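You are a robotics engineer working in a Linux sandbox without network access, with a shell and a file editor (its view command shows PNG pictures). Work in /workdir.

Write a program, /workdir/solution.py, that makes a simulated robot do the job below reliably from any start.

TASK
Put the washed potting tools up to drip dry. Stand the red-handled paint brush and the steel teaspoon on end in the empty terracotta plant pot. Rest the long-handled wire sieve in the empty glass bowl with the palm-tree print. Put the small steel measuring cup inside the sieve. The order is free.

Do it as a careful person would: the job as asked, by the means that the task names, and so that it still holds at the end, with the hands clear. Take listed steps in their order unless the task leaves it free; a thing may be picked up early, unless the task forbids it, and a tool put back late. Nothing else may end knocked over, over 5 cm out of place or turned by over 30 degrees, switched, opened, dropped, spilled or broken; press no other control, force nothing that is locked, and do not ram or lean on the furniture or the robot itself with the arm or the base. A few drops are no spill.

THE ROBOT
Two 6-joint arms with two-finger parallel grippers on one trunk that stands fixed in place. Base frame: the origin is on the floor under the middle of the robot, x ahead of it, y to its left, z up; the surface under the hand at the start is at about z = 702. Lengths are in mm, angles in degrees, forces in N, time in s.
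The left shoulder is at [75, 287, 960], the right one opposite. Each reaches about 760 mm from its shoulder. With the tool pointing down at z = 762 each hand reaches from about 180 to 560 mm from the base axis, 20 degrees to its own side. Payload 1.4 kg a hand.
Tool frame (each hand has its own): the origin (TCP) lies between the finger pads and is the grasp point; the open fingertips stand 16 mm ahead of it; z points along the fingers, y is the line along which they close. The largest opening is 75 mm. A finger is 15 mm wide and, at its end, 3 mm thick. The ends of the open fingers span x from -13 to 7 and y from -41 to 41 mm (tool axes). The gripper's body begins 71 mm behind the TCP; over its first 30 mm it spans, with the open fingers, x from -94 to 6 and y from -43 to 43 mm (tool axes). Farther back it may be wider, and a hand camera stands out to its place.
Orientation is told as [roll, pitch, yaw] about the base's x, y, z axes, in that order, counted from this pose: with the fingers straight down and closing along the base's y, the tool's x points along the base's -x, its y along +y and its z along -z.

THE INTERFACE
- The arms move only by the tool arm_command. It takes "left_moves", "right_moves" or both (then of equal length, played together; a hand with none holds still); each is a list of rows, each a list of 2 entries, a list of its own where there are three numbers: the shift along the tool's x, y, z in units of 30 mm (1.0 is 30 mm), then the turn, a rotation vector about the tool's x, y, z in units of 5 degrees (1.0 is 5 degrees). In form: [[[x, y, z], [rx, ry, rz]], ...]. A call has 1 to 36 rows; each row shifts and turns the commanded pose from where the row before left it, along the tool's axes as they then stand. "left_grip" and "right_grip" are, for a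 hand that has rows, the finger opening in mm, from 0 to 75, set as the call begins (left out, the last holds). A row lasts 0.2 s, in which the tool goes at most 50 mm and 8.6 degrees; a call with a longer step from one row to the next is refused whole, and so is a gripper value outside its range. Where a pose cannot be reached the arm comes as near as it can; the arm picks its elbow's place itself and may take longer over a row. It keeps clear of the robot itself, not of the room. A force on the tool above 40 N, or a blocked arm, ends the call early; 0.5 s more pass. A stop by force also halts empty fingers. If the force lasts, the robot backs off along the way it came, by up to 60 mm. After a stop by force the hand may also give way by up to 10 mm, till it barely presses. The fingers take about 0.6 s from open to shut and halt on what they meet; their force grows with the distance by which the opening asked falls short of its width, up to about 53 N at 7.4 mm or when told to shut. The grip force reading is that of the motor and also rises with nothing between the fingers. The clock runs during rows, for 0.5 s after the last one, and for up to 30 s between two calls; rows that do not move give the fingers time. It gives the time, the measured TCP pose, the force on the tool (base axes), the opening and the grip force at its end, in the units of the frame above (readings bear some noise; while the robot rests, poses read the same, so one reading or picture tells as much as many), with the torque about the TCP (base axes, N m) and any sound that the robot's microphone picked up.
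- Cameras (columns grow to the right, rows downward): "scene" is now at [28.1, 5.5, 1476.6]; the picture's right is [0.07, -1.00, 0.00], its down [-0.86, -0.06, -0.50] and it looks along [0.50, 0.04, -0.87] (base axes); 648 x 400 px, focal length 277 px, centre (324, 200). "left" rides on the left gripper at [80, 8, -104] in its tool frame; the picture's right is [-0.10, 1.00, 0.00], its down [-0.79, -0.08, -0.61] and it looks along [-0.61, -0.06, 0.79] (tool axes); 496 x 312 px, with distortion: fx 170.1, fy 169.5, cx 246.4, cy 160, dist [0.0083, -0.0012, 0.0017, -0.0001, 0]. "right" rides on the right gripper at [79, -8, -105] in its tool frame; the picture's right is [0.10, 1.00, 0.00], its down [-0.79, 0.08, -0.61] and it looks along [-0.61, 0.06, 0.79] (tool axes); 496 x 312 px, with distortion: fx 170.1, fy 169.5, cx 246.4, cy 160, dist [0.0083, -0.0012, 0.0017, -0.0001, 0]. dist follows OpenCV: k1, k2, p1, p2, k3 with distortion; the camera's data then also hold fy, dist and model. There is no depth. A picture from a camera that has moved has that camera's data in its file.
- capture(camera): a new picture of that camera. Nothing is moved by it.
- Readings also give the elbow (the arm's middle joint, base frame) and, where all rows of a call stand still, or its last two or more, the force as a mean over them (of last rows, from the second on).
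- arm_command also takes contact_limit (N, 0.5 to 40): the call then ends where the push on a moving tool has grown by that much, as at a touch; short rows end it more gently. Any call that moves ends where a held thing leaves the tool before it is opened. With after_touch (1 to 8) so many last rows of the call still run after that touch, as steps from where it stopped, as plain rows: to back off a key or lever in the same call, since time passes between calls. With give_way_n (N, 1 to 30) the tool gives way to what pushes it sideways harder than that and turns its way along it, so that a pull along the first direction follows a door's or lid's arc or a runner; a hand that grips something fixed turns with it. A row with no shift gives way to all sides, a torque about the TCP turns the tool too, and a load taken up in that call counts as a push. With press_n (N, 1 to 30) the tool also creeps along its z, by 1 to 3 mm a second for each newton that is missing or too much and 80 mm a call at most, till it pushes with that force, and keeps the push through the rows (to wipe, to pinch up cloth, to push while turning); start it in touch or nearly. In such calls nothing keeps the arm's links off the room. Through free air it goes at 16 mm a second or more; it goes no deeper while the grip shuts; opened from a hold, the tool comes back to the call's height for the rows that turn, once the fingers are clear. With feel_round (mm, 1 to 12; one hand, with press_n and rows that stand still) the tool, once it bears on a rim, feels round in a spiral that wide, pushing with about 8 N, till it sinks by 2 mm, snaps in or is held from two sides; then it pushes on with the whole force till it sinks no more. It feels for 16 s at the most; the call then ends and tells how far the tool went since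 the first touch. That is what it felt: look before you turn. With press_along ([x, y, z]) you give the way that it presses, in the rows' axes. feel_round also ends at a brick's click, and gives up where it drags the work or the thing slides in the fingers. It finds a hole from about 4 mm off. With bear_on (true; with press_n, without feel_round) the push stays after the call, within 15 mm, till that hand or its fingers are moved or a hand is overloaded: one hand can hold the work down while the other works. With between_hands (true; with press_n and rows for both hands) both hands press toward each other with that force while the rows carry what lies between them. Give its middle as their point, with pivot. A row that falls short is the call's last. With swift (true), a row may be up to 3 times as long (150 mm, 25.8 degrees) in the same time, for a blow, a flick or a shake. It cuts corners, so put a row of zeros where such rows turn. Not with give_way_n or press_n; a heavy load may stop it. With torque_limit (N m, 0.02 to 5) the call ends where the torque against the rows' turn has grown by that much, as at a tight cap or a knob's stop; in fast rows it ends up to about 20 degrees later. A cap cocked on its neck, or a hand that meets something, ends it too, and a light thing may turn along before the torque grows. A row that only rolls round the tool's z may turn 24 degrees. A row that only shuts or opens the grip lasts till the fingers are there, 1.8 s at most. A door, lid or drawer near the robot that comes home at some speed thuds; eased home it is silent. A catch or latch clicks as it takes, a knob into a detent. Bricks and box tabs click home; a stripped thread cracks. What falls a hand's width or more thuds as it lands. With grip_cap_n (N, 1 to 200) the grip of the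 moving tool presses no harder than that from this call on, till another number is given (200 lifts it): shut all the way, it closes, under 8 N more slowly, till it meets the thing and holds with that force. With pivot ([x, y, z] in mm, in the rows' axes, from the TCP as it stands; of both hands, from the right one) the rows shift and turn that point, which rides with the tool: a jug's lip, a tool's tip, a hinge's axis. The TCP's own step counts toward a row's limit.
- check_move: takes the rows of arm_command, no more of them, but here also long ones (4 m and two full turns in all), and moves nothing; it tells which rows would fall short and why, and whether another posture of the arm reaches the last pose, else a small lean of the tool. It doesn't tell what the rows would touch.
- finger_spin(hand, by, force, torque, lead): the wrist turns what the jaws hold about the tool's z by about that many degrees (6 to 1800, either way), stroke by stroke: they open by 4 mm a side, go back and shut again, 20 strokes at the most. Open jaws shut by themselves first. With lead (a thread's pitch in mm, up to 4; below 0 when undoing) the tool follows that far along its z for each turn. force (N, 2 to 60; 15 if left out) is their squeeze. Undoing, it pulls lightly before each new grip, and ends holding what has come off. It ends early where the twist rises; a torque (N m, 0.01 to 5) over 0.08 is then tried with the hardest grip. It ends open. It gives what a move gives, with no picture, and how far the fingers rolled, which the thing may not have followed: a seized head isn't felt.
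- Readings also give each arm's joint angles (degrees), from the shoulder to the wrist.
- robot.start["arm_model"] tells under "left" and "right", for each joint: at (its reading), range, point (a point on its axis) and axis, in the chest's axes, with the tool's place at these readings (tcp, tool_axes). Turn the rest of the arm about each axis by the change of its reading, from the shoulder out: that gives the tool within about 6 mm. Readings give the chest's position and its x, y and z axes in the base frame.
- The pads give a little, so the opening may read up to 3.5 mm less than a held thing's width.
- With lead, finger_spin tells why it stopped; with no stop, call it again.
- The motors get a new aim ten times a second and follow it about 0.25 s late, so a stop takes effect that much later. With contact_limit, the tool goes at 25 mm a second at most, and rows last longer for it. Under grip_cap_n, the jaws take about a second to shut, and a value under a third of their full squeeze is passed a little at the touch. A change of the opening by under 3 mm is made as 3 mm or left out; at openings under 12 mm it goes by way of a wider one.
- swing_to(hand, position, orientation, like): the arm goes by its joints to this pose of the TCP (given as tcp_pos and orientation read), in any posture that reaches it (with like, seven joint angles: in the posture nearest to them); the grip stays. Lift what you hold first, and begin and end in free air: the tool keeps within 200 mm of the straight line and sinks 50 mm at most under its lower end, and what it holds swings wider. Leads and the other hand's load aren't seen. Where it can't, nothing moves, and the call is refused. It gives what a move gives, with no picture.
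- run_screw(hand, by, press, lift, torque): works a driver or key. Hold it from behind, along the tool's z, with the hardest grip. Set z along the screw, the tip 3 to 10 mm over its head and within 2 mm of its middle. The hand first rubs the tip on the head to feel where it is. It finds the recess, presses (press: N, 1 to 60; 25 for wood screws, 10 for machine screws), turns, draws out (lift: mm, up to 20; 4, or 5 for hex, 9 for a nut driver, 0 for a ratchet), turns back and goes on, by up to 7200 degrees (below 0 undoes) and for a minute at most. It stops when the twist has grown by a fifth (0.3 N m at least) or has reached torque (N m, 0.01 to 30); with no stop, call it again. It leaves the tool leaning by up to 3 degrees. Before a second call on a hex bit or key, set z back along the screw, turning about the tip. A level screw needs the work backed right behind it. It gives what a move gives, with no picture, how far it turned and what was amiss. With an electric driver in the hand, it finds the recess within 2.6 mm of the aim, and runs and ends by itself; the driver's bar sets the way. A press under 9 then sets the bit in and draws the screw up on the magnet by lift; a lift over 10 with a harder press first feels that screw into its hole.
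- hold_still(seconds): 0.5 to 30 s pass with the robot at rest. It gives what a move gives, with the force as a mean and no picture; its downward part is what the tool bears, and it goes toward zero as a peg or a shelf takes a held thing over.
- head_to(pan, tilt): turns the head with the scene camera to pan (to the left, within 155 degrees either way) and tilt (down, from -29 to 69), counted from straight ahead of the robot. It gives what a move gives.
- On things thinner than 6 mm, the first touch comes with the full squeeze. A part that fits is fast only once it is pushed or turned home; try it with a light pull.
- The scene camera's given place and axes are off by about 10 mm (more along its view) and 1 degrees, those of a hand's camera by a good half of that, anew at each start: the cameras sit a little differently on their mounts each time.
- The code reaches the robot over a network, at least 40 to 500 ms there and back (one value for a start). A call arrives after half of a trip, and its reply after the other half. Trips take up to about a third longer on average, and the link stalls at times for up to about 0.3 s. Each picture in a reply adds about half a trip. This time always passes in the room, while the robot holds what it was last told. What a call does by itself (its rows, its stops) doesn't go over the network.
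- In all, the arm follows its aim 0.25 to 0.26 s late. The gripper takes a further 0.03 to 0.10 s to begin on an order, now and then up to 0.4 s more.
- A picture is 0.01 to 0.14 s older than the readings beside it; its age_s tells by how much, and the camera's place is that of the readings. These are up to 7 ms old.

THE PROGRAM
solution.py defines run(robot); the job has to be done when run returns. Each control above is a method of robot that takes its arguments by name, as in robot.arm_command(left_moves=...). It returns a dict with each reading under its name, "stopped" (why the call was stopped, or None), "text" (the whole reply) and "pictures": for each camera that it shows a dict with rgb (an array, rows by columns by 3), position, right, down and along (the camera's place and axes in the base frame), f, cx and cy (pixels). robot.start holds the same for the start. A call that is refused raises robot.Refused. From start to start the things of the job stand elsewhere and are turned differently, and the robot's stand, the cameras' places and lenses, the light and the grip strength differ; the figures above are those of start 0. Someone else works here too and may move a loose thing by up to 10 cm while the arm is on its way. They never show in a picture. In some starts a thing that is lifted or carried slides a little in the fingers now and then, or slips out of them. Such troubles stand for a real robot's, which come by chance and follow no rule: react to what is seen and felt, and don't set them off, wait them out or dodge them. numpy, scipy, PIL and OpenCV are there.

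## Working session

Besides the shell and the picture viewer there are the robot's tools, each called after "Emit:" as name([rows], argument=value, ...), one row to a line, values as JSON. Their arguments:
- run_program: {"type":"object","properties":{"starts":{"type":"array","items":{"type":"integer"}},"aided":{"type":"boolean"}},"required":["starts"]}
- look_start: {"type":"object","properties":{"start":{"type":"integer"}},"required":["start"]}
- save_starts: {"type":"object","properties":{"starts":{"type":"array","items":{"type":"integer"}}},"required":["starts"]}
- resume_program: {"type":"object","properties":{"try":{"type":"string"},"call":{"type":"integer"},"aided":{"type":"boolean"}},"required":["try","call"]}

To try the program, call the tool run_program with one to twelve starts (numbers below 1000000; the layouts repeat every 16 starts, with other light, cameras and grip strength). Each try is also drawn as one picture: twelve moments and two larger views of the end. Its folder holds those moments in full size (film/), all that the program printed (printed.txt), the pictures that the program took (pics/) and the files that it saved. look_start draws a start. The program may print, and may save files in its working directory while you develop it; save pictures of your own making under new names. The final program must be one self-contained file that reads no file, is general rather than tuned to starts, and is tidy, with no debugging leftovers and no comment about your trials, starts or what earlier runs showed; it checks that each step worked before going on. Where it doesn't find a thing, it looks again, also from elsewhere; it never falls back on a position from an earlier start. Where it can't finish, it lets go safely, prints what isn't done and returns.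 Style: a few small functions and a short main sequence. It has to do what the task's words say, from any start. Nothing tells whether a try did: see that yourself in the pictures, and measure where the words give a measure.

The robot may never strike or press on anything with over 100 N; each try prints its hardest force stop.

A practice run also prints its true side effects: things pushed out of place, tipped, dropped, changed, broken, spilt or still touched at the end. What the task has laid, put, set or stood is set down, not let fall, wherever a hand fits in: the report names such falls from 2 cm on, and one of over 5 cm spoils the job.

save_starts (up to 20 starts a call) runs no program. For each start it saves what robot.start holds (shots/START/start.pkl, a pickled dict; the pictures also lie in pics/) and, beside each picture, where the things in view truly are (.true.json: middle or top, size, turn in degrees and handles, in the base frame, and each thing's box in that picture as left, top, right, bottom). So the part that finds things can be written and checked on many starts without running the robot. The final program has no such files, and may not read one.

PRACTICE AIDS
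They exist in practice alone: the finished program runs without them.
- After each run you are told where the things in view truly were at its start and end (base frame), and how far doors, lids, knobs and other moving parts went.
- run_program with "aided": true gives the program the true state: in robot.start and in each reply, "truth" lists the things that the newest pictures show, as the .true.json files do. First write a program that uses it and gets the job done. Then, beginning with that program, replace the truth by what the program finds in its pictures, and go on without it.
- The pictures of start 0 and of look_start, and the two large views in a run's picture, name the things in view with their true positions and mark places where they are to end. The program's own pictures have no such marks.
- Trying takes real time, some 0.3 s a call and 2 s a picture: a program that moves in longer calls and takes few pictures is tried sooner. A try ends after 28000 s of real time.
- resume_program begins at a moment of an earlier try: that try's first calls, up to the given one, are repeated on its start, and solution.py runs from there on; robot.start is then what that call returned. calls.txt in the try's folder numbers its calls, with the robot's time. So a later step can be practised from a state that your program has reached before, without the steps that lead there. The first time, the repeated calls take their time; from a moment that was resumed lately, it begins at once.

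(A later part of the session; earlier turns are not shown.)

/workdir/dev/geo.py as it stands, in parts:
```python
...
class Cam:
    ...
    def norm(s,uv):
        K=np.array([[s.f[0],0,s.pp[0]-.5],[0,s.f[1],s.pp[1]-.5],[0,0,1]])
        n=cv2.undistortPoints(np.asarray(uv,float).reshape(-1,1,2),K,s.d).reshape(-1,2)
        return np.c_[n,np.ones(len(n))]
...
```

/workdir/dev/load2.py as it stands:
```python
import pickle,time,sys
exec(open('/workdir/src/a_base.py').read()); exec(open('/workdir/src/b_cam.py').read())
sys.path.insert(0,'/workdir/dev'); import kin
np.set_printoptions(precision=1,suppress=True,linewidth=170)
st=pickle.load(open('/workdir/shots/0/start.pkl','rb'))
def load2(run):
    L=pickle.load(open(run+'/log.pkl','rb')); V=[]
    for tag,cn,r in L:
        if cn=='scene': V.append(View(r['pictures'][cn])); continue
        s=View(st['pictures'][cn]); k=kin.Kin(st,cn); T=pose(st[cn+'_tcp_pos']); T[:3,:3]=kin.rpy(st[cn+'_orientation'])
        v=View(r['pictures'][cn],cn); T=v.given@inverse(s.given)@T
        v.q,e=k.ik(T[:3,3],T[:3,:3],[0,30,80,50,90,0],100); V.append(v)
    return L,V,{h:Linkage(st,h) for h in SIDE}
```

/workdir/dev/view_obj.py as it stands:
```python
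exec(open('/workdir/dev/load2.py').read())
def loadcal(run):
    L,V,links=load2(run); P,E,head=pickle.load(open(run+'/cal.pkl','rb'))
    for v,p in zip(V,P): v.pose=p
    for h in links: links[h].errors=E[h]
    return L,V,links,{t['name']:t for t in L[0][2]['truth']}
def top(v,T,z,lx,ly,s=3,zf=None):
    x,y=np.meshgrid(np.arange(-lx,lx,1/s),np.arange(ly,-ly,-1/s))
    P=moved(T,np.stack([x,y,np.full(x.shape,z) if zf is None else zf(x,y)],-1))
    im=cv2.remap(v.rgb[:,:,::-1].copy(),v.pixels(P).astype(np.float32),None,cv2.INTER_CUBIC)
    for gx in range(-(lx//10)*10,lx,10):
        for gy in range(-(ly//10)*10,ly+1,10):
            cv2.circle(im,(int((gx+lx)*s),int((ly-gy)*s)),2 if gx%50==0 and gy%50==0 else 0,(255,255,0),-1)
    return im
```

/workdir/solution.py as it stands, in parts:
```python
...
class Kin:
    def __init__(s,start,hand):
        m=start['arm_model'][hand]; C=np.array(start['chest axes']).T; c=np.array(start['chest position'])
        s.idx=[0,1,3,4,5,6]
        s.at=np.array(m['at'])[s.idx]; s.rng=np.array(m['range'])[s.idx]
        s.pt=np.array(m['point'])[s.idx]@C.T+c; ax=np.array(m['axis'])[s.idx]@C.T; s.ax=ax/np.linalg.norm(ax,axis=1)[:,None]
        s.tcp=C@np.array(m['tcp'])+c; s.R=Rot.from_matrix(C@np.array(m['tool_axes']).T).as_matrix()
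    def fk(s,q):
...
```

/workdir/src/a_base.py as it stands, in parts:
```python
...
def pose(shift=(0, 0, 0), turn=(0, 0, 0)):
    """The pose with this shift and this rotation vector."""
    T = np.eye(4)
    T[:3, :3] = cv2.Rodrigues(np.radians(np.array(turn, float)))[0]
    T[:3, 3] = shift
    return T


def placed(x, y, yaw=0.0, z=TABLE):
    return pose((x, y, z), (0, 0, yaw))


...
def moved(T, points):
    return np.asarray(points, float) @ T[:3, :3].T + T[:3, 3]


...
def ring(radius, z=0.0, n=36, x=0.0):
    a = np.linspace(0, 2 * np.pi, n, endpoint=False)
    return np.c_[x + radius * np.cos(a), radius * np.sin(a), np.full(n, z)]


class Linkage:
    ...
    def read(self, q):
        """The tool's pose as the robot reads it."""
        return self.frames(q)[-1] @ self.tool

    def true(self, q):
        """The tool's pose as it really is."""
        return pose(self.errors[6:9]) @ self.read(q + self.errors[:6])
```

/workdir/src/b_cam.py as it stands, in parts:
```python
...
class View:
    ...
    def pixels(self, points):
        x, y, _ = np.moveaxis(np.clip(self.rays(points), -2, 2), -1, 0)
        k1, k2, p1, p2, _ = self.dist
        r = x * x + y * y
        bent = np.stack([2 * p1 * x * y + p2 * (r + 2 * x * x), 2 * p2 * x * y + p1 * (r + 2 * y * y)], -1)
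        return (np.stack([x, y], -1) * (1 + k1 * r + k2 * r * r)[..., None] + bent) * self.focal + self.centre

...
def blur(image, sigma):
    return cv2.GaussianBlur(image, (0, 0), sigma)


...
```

View /tmp/a.png

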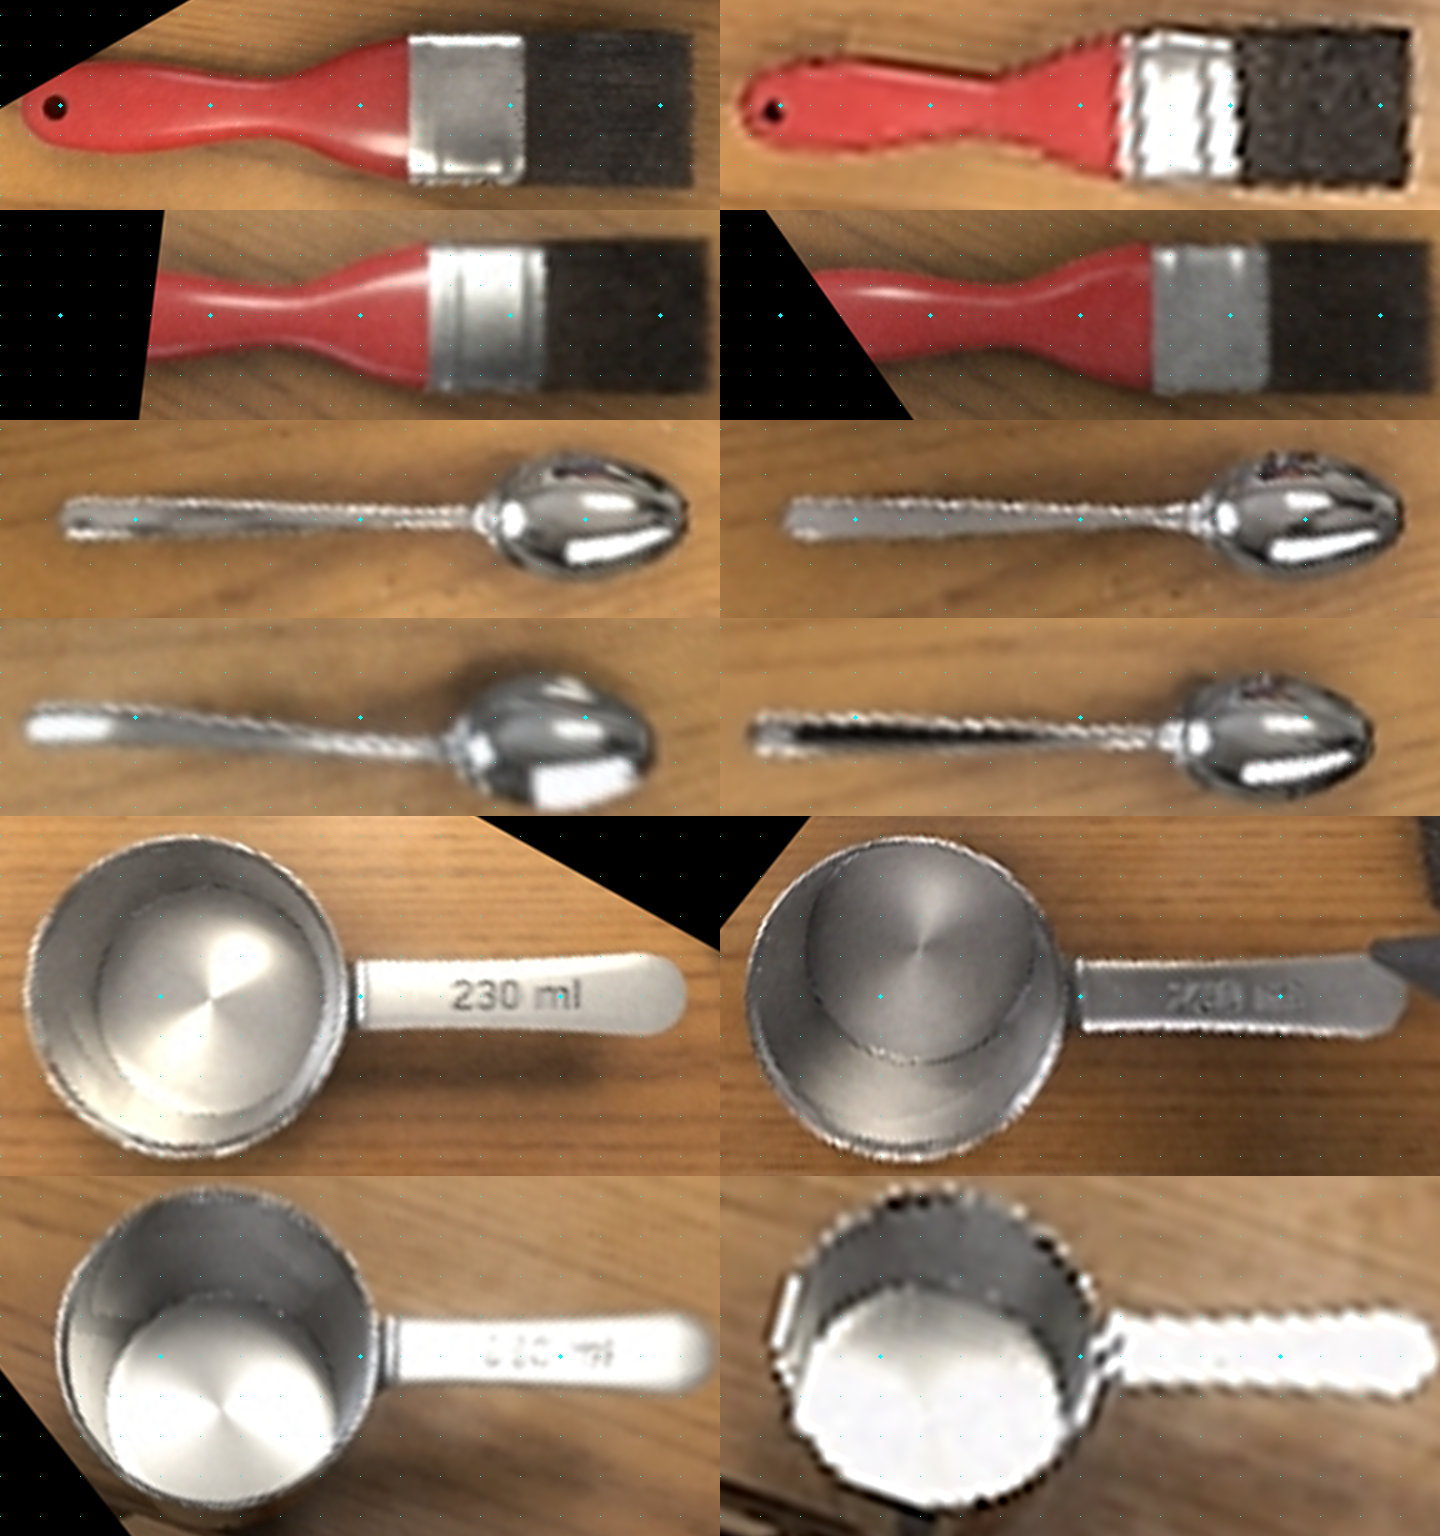

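```bash
cd /workdir; python3 - <<'EOF'
exec(open('/workdir/dev/view_obj.py').read())
L,V,links,T=loadcal('runs/003_start11'); L4,V4,links4,T4=loadcal('runs/003_start4')
F=lambda t:placed(*t['centre'][:2],t['yaw'])
from scipy.optimize import minimize
from scipy.ndimage import map_coordinates
def ridge(v):
    g=v.rgb.astype(np.float32); b=np.log(g[...,2]+10); r=np.log(g[...,0]+10)
    m=np.abs(b-cv2.medianBlur(b,5)); return blur(np.clip(m,0,.4),1.0)
def wire(p):
    cx,cy,cz,tilt,r,yaw,z1,z2,w1,w2,x1,x2=p
    M=pose((cx,cy,cz),(0,0,yaw))@pose(turn=(0,tilt,0))
    t=np.linspace(0,1,25)[:,None]
    pts=[ring(r,0,72)]+[np.array([x1,s*w1,z1])*(1-t)+np.array([x2,s*w2,z2])*t for s in(1,-1)]
    return moved(M,np.vstack(pts))
for VV,TT,idx in ((V,T,[31,33,34,35,11,16,39,15]),(V4,T4,[31,33,34,35,30,28,29,38,39])):
    R={i:ridge(VV[i]) for i in idx}; W=F(TT['sieve'])
    def cost(p):
        P=moved(W,wire(np.r_[p,120,230])); c=0
        for i in idx:
            uv=VV[i].pixels(P); c-=map_coordinates(R[i],[uv[:,1],uv[:,0]],order=1)[uv[:,1]<200].sum()
        return c
    best=None; rng=np.random.default_rng(0)
    for k in range(25):
        x0=np.array([-70,0,78,8,83,0,0,0,9,12])+rng.normal(size=10)*[4,3,3,2,1,1,4,8,1,1]
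        s=minimize(cost,x0,method='Powell',options=dict(direc=np.eye(10)*1.0,xtol=.05,ftol=1e-3),bounds=[(a-12,a+12) for a in x0]) if 0 else minimize(cost,x0,method='Nelder-Mead',options=dict(initial_simplex=np.vstack([x0,x0+np.eye(10)*3]),maxfev=700))
        if best is None or s.fun<best.fun: best=s
    print(best.fun,best.x)
    if VV is V: p11=best.x
    else: p4=best.x
rows=[]
for VV,TT,p,idx in ((V,T,p11,(33,35)),(V4,T4,p4,(31,33))):
    M=F(TT['sieve'])@pose(p[:3],(0,0,p[5]))@pose(turn=(0,p[3],0))@pose((70,0,0))
    rows.append(np.hstack([top(VV[i],M,0,190,95,2,lambda x,y:np.where(x+70>85,p[6]+(x+70-120)/110*(p[7]-p[6]),0)) for i in idx]))
rows.append(np.hstack([top(V[i],F(T[n]),z,95,95,2) for i,n,z in ((9,'clay plant pot',115),(9,'clay plant pot',9),(38,'medium palm-print bowl',81),(40,'medium palm-print bowl',81))]))
S=F(T4['teaspoon'])@pose((-7,-4,0),(90,0,0)); S1=F(T['teaspoon'])@pose((2,0,0),(90,0,0))
rows.append(np.hstack([top(V4[14],S,0,76,25,5),top(V[11],S1,0,76,25,5)]))
cv2.imwrite('/tmp/a.png',np.vstack(rows))
EOF
```

```text
-123.55656433105469 [-64.1  -1.5  81.8   6.7  85.   -0.3  -2.3  -0.1   9.3  11.4]
-107.27066040039062 [-59.2  -6.5  79.    4.3  85.4  -0.1  -5.   -7.8   9.3  11. ]
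```

View /tmp/a.png

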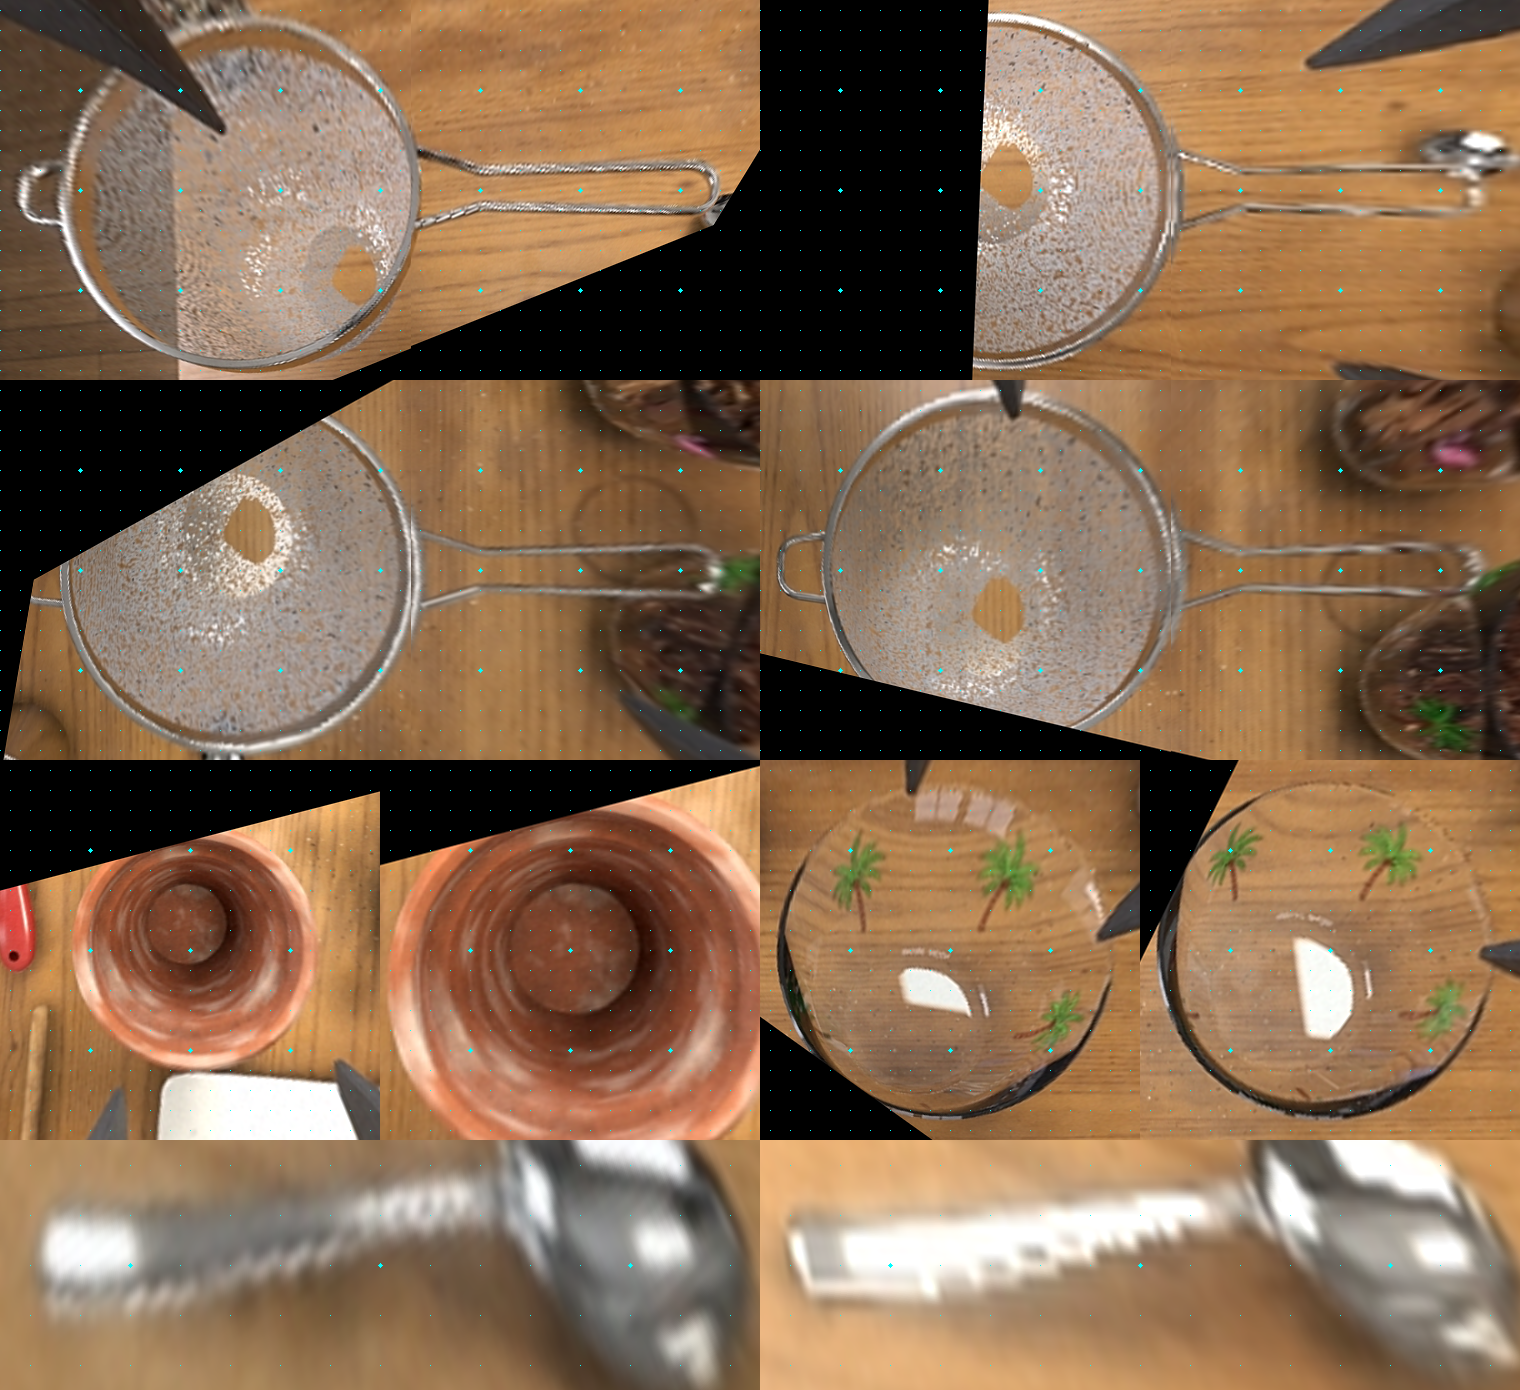

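```bash
cd /workdir; python3 - <<'EOF'
exec(open('/workdir/dev/view_obj.py').read())
rows=[];rows2=[]
def box(x,y,z): return np.array(list(itertools.product(x,y,z)),float)
def parts(w,side):
    P=[]
    for s in(1,-1):
        P.append(np.vstack([box((-13,7),(s*w/2,s*(w/2+3)),(16,)),box((-80,7),(s*w/2,s*(w/2+27)),(-60,))]))
    P.append(box((-94,6),(-45,45),(-101,-62))); P.append(box((-76,-12),(-32,32),(-170,-101))); P.append(box((70,105),(8*side-17,8*side+17),(-135,-95)))
    return P
for run in ('runs/003_start11','runs/003_start4'):
    L,V,links,T=loadcal(run)
    for h in ('right','left'):
        vs=[v for v in V if v.hand==h]; v=vs[0]
        med=np.percentile([u.rgb for u in vs],70,axis=0).astype(np.uint8)[:,:,::-1]
        im=cv2.resize(med[110:230,150:350],None,fx=4,fy=4,interpolation=cv2.INTER_CUBIC)
        for col,P,Tt in (((0,255,0),aim(v,links,None),links[h].true(v.q)),((0,0,255),v.given,links[h].read(v.q))):
            keep=v.pose; v.pose=P
            for s in(1,-1):
                for x in (7,-3,-13):
                    uv=(v.pixels(moved(Tt,[[x,s*39,16]]))[0]-[150,110]+.5)*4; cv2.circle(im,tuple(uv.astype(int)),3,col,-1)
            v.pose=keep
        rows.append(im)
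    if run.endswith('11'):
      for i in (2,7,22,32):
        v=V[i]; hv=V[i-1]; Tt=links[hv.hand].true(hv.q); c=v.pixels(moved(Tt,[[0,0,-70]]))[0].astype(int)
        im=cv2.resize(v.rgb[:,:,::-1],None,fx=3,fy=3,interpolation=cv2.INTER_CUBIC); im=(255*(im/255.)**.7).astype(np.uint8)
        for P in parts(75,SIDE[hv.hand]): cv2.polylines(im,[cv2.convexHull(((v.pixels(moved(Tt,P))+.5)*3).astype(np.int32))],True,(0,255,0),1)
        rows2.append(im[3*c[1]-200:3*c[1]+200,3*c[0]-200:3*c[0]+200])
cv2.imwrite('/tmp/a.png',np.vstack([np.hstack(rows[:2]),np.hstack(rows[2:]),np.hstack(rows2)]))
EOF
```

```text
(no output)
```

View /tmp/a.png

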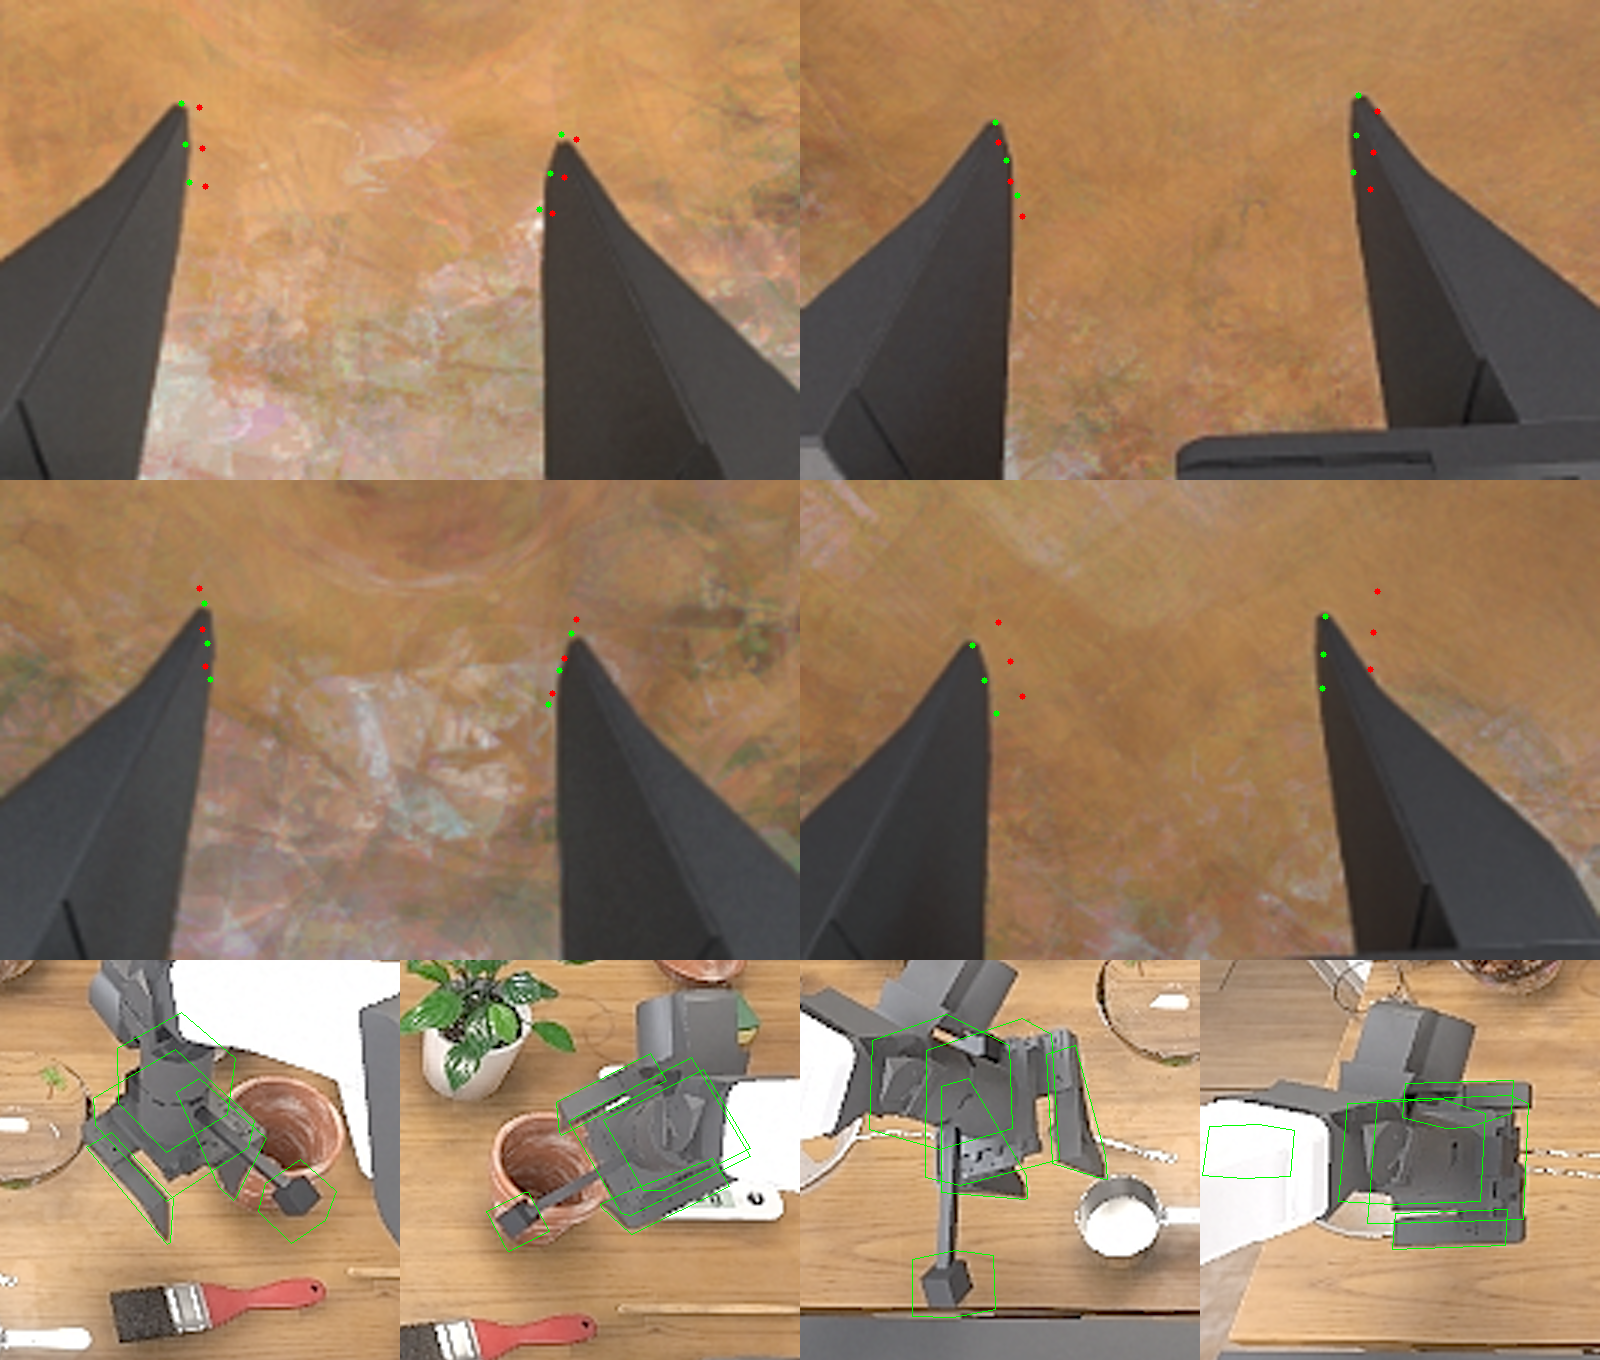

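```bash
cd /workdir; cp src/a_base.py dev/old_a.py; cp src/b_cam.py dev/old_b.py; sed -i 's#src/a_base.py#dev/old_a.py#; s#src/b_cam.py#dev/old_b.py#' dev/load2.py
cat > src/a_base.py <<'EOF'
"""Puts the potting tools up to dry: brush and teaspoon on end in the plant pot, the sieve in
the palm-print bowl and the measuring cup in the sieve.

Lengths are in mm and angles in degrees.  Poses are 4 x 4 matrices, mostly stacks of them."""
import itertools

import cv2
import numpy as np
from scipy.optimize import least_squares, minimize
from scipy.spatial import cKDTree
from scipy.spatial.transform import Rotation

TABLE = 702.0
SIDE = {"left": 1, "right": -1}
X, Y, Z = np.eye(3)
DOWN = np.diag([-1.0, 1.0, -1.0, 1.0])  # the tool with its fingers straight down


# ------------------------------------------------------------------ geometry

def pose(shift=(0, 0, 0), turn=(0, 0, 0)):
    """The pose with this shift and this rotation vector."""
    shift, turn = np.broadcast_arrays(shift, np.radians(turn))
    T = np.tile(np.eye(4), shift.shape[:-1] + (1, 1))
    T[..., :3, :3] = Rotation.from_rotvec(turn.reshape(-1, 3).copy()).as_matrix().reshape(turn.shape + (3,))
    T[..., :3, 3] = shift
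    return T


def turned(axis, angle):
    return pose(turn=np.multiply.outer(angle, axis))


def raised(T, height):
    return pose(np.multiply.outer(height, Z)) @ T


def framed(origin, axes):
    T = pose(origin)
    T[:3, :3] = Rotation.from_matrix(np.transpose(axes)).as_matrix()
    return T


def inverse(T):
    return np.linalg.inv(T)


def place(T):
    return T[..., :3, 3]


def turn_of(T):
    turn = Rotation.from_matrix(T[..., :3, :3].reshape(-1, 3, 3)).as_rotvec(degrees=True)
    return turn.reshape(T.shape[:-2] + (3,))


def moved(T, points):
    return points @ np.swapaxes(T[..., :3, :3], -1, -2) + T[..., None, :3, 3]


def heading(v):
    return np.degrees(np.arctan2(v[..., 1], v[..., 0]))


def length(v):
    return np.linalg.norm(v, axis=-1)


def combinations(*values):
    """One array for each list of values, together running through all their combinations."""
    return np.array(list(itertools.product(*values)), float).T


def strung(corners, step):
    """Evenly spaced rows along the straight lines through the given rows."""
    corners = np.array(corners, float)
    run = np.r_[0, np.cumsum(length(np.diff(corners, axis=0)))]
    along = np.linspace(0, run[-1], int(run[-1] / step) + 2)
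    return np.transpose([np.interp(along, run, column) for column in corners.T])


def ring(radius, z, count):
    angle = np.linspace(0, 2 * np.pi, count, endpoint=False)
    return np.c_[radius * np.cos(angle), radius * np.sin(angle), np.full(count, z)]


class Linkage:
    """The kinematics of one arm, with the errors of its readings."""
    JOINTS = [0, 1, 3, 4, 5, 6]

    def __init__(self, start, hand):
        model, chest = start["arm_model"][hand], framed(start["chest position"], start["chest axes"])
        self.at, self.range, points, axes = (
            np.array(model[key], float)[self.JOINTS] for key in ("at", "range", "point", "axis"))
        self.points = moved(chest, points)
        self.axes = axes @ chest[:3, :3].T / length(axes)[:, None]
        self.tool = chest @ framed(model["tcp"], model["tool_axes"])
        self.errors = np.zeros(15)  # joint zeros, shift of the base, the camera on its mount

    def frames(self, q):
        steps = pose(self.points) @ pose(turn=(q - self.at)[..., None] * self.axes) @ pose(-self.points)
        return np.stack(list(itertools.accumulate(np.moveaxis(steps, -3, 0), np.matmul)), -3)

    def read(self, q):
        """The tool's pose as the robot reads it."""
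        return self.frames(q)[..., -1, :, :] @ self.tool

    def true(self, q):
        """The tool's pose as it really is."""
        return pose(self.errors[6:9]) @ self.read(q + self.errors[:6])

    def joints(self, q):
        """Where the joints are, and their axes."""
        frames = pose(self.errors[6:9]) @ self.frames(q + self.errors[:6])
        turn = frames[..., :3, :3]
        return (turn @ self.points[..., None])[..., 0] + place(frames), (turn @ self.axes[..., None])[..., 0]

    def bearing(self, spot):
        return heading(spot - self.points[0])

    def solve(self, goal):
        """Joint angles for true tool poses, and how many degrees each posture has to spare
        (below zero where the pose is out of reach)."""
        q = np.tile([0.0, 30, 90, 40, 90, 0], goal.shape[:-2] + (1,))
        q[..., 0] = self.bearing(place(goal)) * self.axes[0, 2]
        for _ in range(20):
            tool, (points, axes) = self.true(q), self.joints(q)
            miss = np.concatenate([place(goal) - place(tool), 4 * turn_of(goal @ inverse(tool))], -1)
            effect = np.concatenate([np.radians(np.cross(axes, place(tool)[..., None, :] - points)), 4 * axes], -1)
            step = np.linalg.solve(effect @ np.swapaxes(effect, -1, -2) + 0.05 * np.eye(6), effect @ miss[..., None])
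            q = np.clip(q + np.clip(step[..., 0], -20, 20), *self.range.T)
        spare = np.minimum(q - self.range[:, 0], self.range[:, 1] - q).min(-1)
        stretch = (q[..., 2] - 25) / 2
        return q, np.where(length(miss) < 1, np.minimum(spare, stretch), -1)
EOF
cat > src/b_cam.py <<'EOF'


# ------------------------------------------------------------------ cameras

class View:
    """One picture, with the pose of its camera and the posture of the arm that carries it."""

    def __init__(self, picture, hand=None, q=None):
        self.rgb, self.hand, self.q = np.asarray(picture["rgb"]), hand, q
        self.given = framed(picture["position"], [picture["right"], picture["down"], picture["along"]])
        self.pose = self.given
        self.focal = np.array([picture["f"], picture.get("fy", picture["f"])])
        self.centre = np.array([picture["cx"], picture["cy"]]) - 0.5
        self.dist = np.array(picture.get("dist", np.zeros(5)), float)
        self.open = np.ones(self.rgb.shape[:2], np.float32)  # 0 where the robot hides the table

    def local(self, points):
        return (points - place(self.pose)) @ self.pose[:3, :3]

    def pixels(self, points):
        local = self.local(points)
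        x, y = (np.clip(local[..., i] / np.maximum(local[..., 2], 1), -2, 2) for i in (0, 1))
        k1, k2, p1, p2, _ = self.dist
        r = x * x + y * y
        swell = 1 + k1 * r + k2 * r * r + 2 * p1 * y + 2 * p2 * x
        return np.stack([x * swell + p2 * r, y * swell + p1 * r], -1) * self.focal + self.centre

    def sample(self, image, points):
        """The image's values where a two-dimensional array of points appears."""
        return cv2.remap(image, self.pixels(points).astype(np.float32), None, cv2.INTER_LINEAR)

    def hide(self, points):
        """Marks what lies behind the convex body with these points as not seen."""
        if self.local(points)[:, 2].min() > 20:
            hull = cv2.convexHull(self.pixels(points).round().astype(np.int32))
            cv2.fillConvexPoly(self.open, hull, 0)
            cv2.polylines(self.open, [hull], True, 0, 4)


def table_grid(step, low=(150, -600), high=(850, 600)):
    x, y = np.meshgrid(*(np.arange(a, b, step) for a, b in zip(low, high)), indexing="ij")
    return np.stack([x, y, np.full(x.shape, TABLE)], -1)


def blur(image, sigma):
    return cv2.GaussianBlur(image, (0, 0), sigma)


def tints(view, sigma):
    """Red over green and green over blue as logarithms, and where they could be wood's."""
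    red, green, blue = np.moveaxis(np.log(blur(view.rgb.astype(np.float32), sigma) + 6), -1, 0)
    warm, yellow = red - green, green - blue
    return warm, yellow, (warm > 0.08) & (yellow > 0.7 * warm) & (red > np.log(50)) & (view.open > 0)


def grain(view, grid):
    """The wood grain as from straight above, and where it is seen well."""
    wood = cv2.erode(tints(view, 1.2)[2].astype(np.float32), np.ones((5, 5)), borderValue=0)
    offset = grid - place(view.pose)
    steep = length(offset[..., :2]) < 1.3 * -offset[..., 2]
    seen = ((view.sample(wood, grid) > 0.99) & steep).astype(np.float32)
    light = view.sample(np.log(view.rgb.sum(2, dtype=np.float32) + 10), grid) * seen
    fine, coarse = (blur(light, sigma) / (blur(seen, sigma) + 1e-4) for sigma in (0.8, 5))
    return np.clip(fine - coarse, -0.08, 0.08) * seen, seen


def grain_matches(views, reach, step=1.5, half=18):
    """Patches of grain found in two views: the views' numbers and the directions of sight."""
    grid = table_grid(step)
    maps, seen = zip(*(grain(view, grid) for view in views))
    full = [cv2.blur(s, (2 * half + 1,) * 2) > 0.85 for s in seen]
    far, found = half + int(reach / step), []
    for i, j in itertools.combinations(range(len(views)), 2):
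        for r, c in np.argwhere((full[i] & full[j])[far:-far:half, far:-far:half]) * half + far:
            score = cv2.matchTemplate(maps[j][r - far:r + far + 1, c - far:c + far + 1],
                                      maps[i][r - half:r + half + 1, c - half:c + half + 1], cv2.TM_CCOEFF_NORMED)
            a, b = np.unravel_index(score.argmax(), score.shape)
            if score[a, b] > 0.5 and 0 < min(a, b) and max(a, b) < len(score) - 1:
                peak = [(s[0] - s[2]) / (2 * (s[0] - 2 * s[1] + s[2]) - 1e-9)
                        for s in (score[a - 1:a + 2, b], score[a, b - 1:b + 2])]
                shift = np.r_[np.add([a, b], peak) - (far - half), 0] * step
                found.append(([i, j], [views[i].local(grid[r, c]), views[j].local(grid[r, c] + shift)]))
    return np.array([f[0] for f in found], int).reshape(-1, 2), np.reshape([f[1] for f in found], (-1, 2, 3))


def hand_camera(link, q, given):
    """The true pose of a hand's camera."""
    return link.true(q) @ inverse(link.read(q)) @ given @ pose(link.errors[9:12], link.errors[12:])


def calibrate(views, links):
    """Finds the errors of both arms and of the head camera (the first view) that make the wood
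    grain agree in all views.  Gives the head camera's correction and each view's good matches."""
    arm_spread = [1.5, 1.5, 1.5, 3, 2, 2, 8, 8, 8, 4, 4, 4, 0.5, 0.5, 0.5]
    play = [[1.2] * 3 + [0.3] * 3 if view.hand else [8] * 3 + [0.8] * 3 for view in views]
    spread = np.r_[arm_spread, arm_spread, np.ravel(play)]
    given = np.array([view.given for view in views])

    def cameras(x):
        errors, poses = x * spread, given.copy()
        for hand, own in zip(links, errors[:30].reshape(2, 15)):
            links[hand].errors = own
            its = [i for i, view in enumerate(views) if view.hand == hand]
            poses[its] = hand_camera(links[hand], np.reshape([views[i].q for i in its], (-1, 6)), given[its])
        own = errors[30:].reshape(-1, 6)
        return poses @ pose(own[:, :3], own[:, 3:])

    def gaps(x):
        poses = cameras(x)[pairs]
        eye, way = place(poses), np.einsum("nkij,nkj->nki", poses[..., :3, :3], sights)
        spots = eye[..., :2] + way[..., :2] * (TABLE - eye[..., 2:]) / way[..., 2:]
        return (spots[:, 0] - spots[:, 1]) * [1, 0.5]  # the grain runs along y and tells less there

    def misfit(x):
        gap = gaps(x)
        return np.r_[(gap / np.hypot(1, length(gap) / (reach / 5))[:, None]).ravel(), x]

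    x = np.zeros(len(spread))
    for reach in (40, 15, 6):
        pairs, sights = grain_matches(views, reach)
        x = least_squares(misfit, x, max_nfev=10, ftol=1e-4).x
        for view, T in zip(views, cameras(x)):
            view.pose = T
    good = pairs[length(gaps(x)) < 1]
    return inverse(given[0]) @ views[0].pose, np.bincount(good.ravel(), minlength=len(views))
EOF
cat > src/d_arm.py <<'EOF'


# ------------------------------------------------------------------ arms

def block(x, y, z):
    return combinations(x, y, z).T


def gripper(opening):
    """The gripper's convex parts, each by its two end faces, in the tool's frame."""
    half = opening / 2
    fingers = [np.r_[block((-13, 7), (s * half, s * (half + 3)), (16,)),
                     block((-82, 7), (s * half, s * (half + 27)), (-60,))] for s in (1, -1)]
    others = [((-94, 6), (-48, 48), (-62, -101)), ((-76, -12), (-32, 32), (-101, -200)),
              ((-12, 70), (-10, 10), (-100, -125)), ((66, 98), (-22, 22), (-95, -128))]
    return fingers + [np.r_[block(x, y, z[:1]), block(x, y, z[1:])] for x, y, z in others]


def gripper_skin(opening):
    """Points on the gripper's edges."""
    edges = [(a, b) for a, b in itertools.combinations(range(8), 2) if a ^ b in (1, 2, 4)]
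    return np.concatenate([strung(part[[a, b]], 9) for part in gripper(opening) for a, b in edges])


class Stopped(Exception):
    """A step did not work; the text says why."""


class Arm:
    """Moves one arm through joint postures and keeps track of where it is and was sent."""

    def __init__(self, robot, hand):
        self.robot, self.hand, self.link = robot, hand, Linkage(robot.start, hand)
        self.note(robot.start)
        self.sent = self.q

    def note(self, reply):
        self.q = np.array(reply[self.hand + "_joint angles"])[Linkage.JOINTS]
        self.width = reply[self.hand + "_gripper_width"]

    def tool(self):
        return self.link.true(self.q)

    def command(self, rows, **options):
        reply = self.robot.arm_command(**{self.hand + "_moves": rows.tolist()}, **options)
        self.note(reply)
        if reply["stopped"]:
            self.sent = self.q
        return reply["stopped"]

    def follow(self, postures, pace=1.0, **options):
        """Goes through the postures, easing in and out.  Gives the reason if it is stopped."""
        path = strung(np.vstack([self.sent, postures]), 0.1)
        tools = self.link.read(path)
        steps = inverse(tools[:-1]) @ tools[1:]
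        effort = np.r_[0, np.cumsum(np.maximum(length(place(steps)) / 30, length(turn_of(steps)) / 6))] / pace
        clock = np.linspace(0, 1, int(effort[-1] * 1.3) + 3)
        path = path[np.searchsorted(effort, effort[-1] * (clock - 0.045 * np.sin(2 * np.pi * clock)) - 1e-9)]
        tools = self.link.read(path)
        steps = inverse(tools[:-1]) @ tools[1:]
        rows = np.stack([place(steps) / 30, turn_of(steps) / 5], 1)
        self.sent = np.atleast_2d(postures)[-1]
        for first in range(0, len(rows), 36):
            stopped = self.command(rows[first:first + 36], **options)
            if stopped:
                return stopped
        return None

    def grip(self, opening, **options):
        return self.command(np.zeros((3, 2, 3)), **{self.hand + "_grip": opening}, **options)

    def bodies(self):
        """The convex parts of the arm, as far as they can hide things from a camera."""
        points = self.link.joints(self.q)[0]
        ball = np.r_[ring(55, 0, 8), ring(35, 45, 4), ring(35, -45, 4)]
        links = [np.r_[points[i] + ball, points[j] + ball] for i, j in ((1, 2), (2, 3), (3, 4), (4, 5))]
        return [moved(self.tool(), part) for part in gripper(self.width)] + links

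    def look(self):
        view = View(self.robot.capture(camera=self.hand)["pictures"][self.hand], self.hand, self.q)
        view.pose = hand_camera(self.link, self.q, view.given)
        for part in self.bodies()[:3]:
            view.hide(part)
        view.open[int(0.76 * len(view.open)):] = 0
        return view

    def rest_posture(self):
        return np.array([-50.0, 0, 100, 80, 90, 0])

    def lookout(self, spot, roll, lean, cant):
        """A posture well over the things from which the hand's camera sees the spot."""
        side = SIDE[self.hand]
        tool = (turned(Z, self.link.bearing(spot)) @ turned(X, side * cant) @ turned(Y, -lean)
                @ DOWN @ turned(Z, side * roll))
        eye, sight = moved(tool, np.array([[80, 0, -104], [-0.22, 0, 1]]))
        tool[:3, 3] = spot - eye + sight * (TABLE + 190 + eye[2] - spot[2]) / sight[2]
        outward = np.r_[(place(tool) - self.link.points[0])[:2], 0]
        tool[:3, 3] += outward * (np.clip(length(outward), 230, 440 + 2 * lean) / length(outward) - 1)
        return self.link.solve(tool)[0]
EOF
cat > dev/collect.py <<'EOF'
import pickle,time
LOOKOUTS = {"right": [("brush", 60, 0, -10), ("pot", 0, 28, 0), ("pot", -70, 15, 10), ("spoon", -60, 15, -12), ("spoon", 20, 28, 12), ("cup", 75, 5, 5)],
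            "left": [("sieve", 70, 5, -10), ("sieve", 0, 25, 10), ("sieve", -75, 10, 0), ("bowl", -40, 25, -12), ("spoon", 30, 20, 12), ("cup", 75, 0, -5)]}
NAMES={'brush':'paint brush','pot':'clay plant pot','spoon':'teaspoon','cup':'measuring cup','sieve':'sieve','bowl':'medium palm-print bowl'}
def run(robot):
    arms={h:Arm(robot,h) for h in SIDE}; out=[]
    def scene():
        r=robot.capture(camera='scene'); v=View(r['pictures']['scene'])
        for a in arms.values():
            for b in a.bodies(): v.hide(b)
        return v,r['truth']
    for a in arms.values(): a.follow(a.rest_posture())
    robot.head_to(pan=0,tilt=57)
    v,truth=scene(); out.append((vars(v),truth)); T={t['name']:np.array(t['centre']) for t in truth}
    for h,L in LOOKOUTS.items():
        a=arms[h]
        for n,*how in L:
            s=a.follow(a.lookout(T[NAMES[n]],*how))
            if s: print('stopped',s)
            out.append((vars(a.look()),None))
        s=a.follow(a.rest_posture())
    v,truth=scene(); out.append((vars(v),truth))
    pickle.dump((out,{k:v for k,v in robot.start.items() if k!='pictures'}),open('log.pkl','wb'))
EOF
cat src/a_base.py src/b_cam.py src/d_arm.py dev/collect.py > solution.py
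python3 - <<'EOF'
exec(open('/workdir/solution.py').read())
import json,glob
np.set_printoptions(precision=0,suppress=True,linewidth=170)
class R: pass
lo=[];
for s in range(16):
    r=R(); r.start=pickle.load(open(f'/workdir/shots/{s}/start.pkl','rb'))
    T={t['name']:np.array(t['centre']) for f in glob.glob(f'/workdir/shots/{s}/pics/*.true.json') for t in json.load(open(f))['things']}
    for h,L in LOOKOUTS.items():
        a=Arm(r,h); Q=[a.q,a.rest_posture()]+[a.lookout(T[NAMES[n]],*how) for n,*how in L]+[a.rest_posture()]
        P=moved(a.link.read(strung(Q,2)),gripper_skin(75)); lo.append((P[...,2].min()-702,(P[...,0].max()-T[NAMES['bowl']][0]),P[...,0].min()))
        if s in(5,15): print(np.c_[Q[2:-1],place(a.link.read(np.array(Q[2:-1])))])
print(np.array(lo).T)
EOF
```

```text
[[  12.   33.   80.   66.   80.  -61.  445. -230.  892.]
 [   1.   36.   79.   37.   90.   -0.  556. -291.  892.]
 [  -1.   35.   78.   51.   99.   66.  530. -294.  892.]
 [  17.   42.   70.   56.   75.   48.  483.  -96.  892.]
 [  44.   29.   92.   33.  106.  -14.  422.  -26.  892.]
 [  55.   42.   68.   66.   96.  -64.  359.   35.  892.]]
[[  9.  39.  71.  65.  80. -68. 501. 246. 892.]
 [ 15.  20. 102.  34. 103.   3. 460. 225. 892.]
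 [ -2.  31.  85.  54.  88.  66. 488. 271. 892.]
 [ 14.  38.  77.  42.  74.  34. 514. 116. 892.]
 [ 47.  42.  70.  51. 105. -22. 428.  -8. 892.]
 [ 45.  43.  65.  72.  85. -71. 389.   9. 892.]]
[[  11.   -1.  125.   56.   80.  -62.  288. -267.  892.]
 [   9.   -1.  128.   25.   90.   -0.  378. -249.  892.]
 [   6.    7.  118.   40.   99.   65.  393. -250.  892.]
 [  28.   28.   93.   48.   74.   45.  377.  -47.  892.]
 [  62.   10.  117.   28.  108.  -11.  278.  -13.  892.]
 [  68.   25.   95.   56.   96.  -61.  247.   20.  892.]]
[[  2.   3. 121.  51.  80. -67. 335. 300. 892.]
 [ 15. -16. 140.  34. 105.  10. 297. 274. 892.]
 [-15.  -3. 129.  45.  87.  60. 320. 323. 892.]
 [ 20.  39.  76.  42.  74.  33. 493.  71. 892.]
 [ 59.  17. 107.  39. 107. -18. 298.  23. 892.]
 [ 58.  27.  91.  62.  85. -70. 278.  -0. 892.]]
[[155. 155. 155. 154. 155. 157. 155. 154. 155. 155. 154. 154. 155. 155. 155. 154. 153. 154. 155. 155. 154. 154. 155. 157. 155. 155. 154. 154. 155. 156. 155. 156.]
 [ 10.  40. -19.  -6.   9.  53. -18. -32.  10.  19. -57. -74.  10.  18. -42. -46. -59. -73.  10.  18. -21. -14.  22.  55.  32.  55. -14. -14. -25.  26. -30.  54.]
 [126. 127. 126. 126. 126. 127. 126. 127. 127. 127. 126. 126. 126. 127. 126. 127. 126. 126. 126. 127. 126. 127. 127. 127. 123. 126. 126. 127. 127. 127. 127. 127.]]
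```

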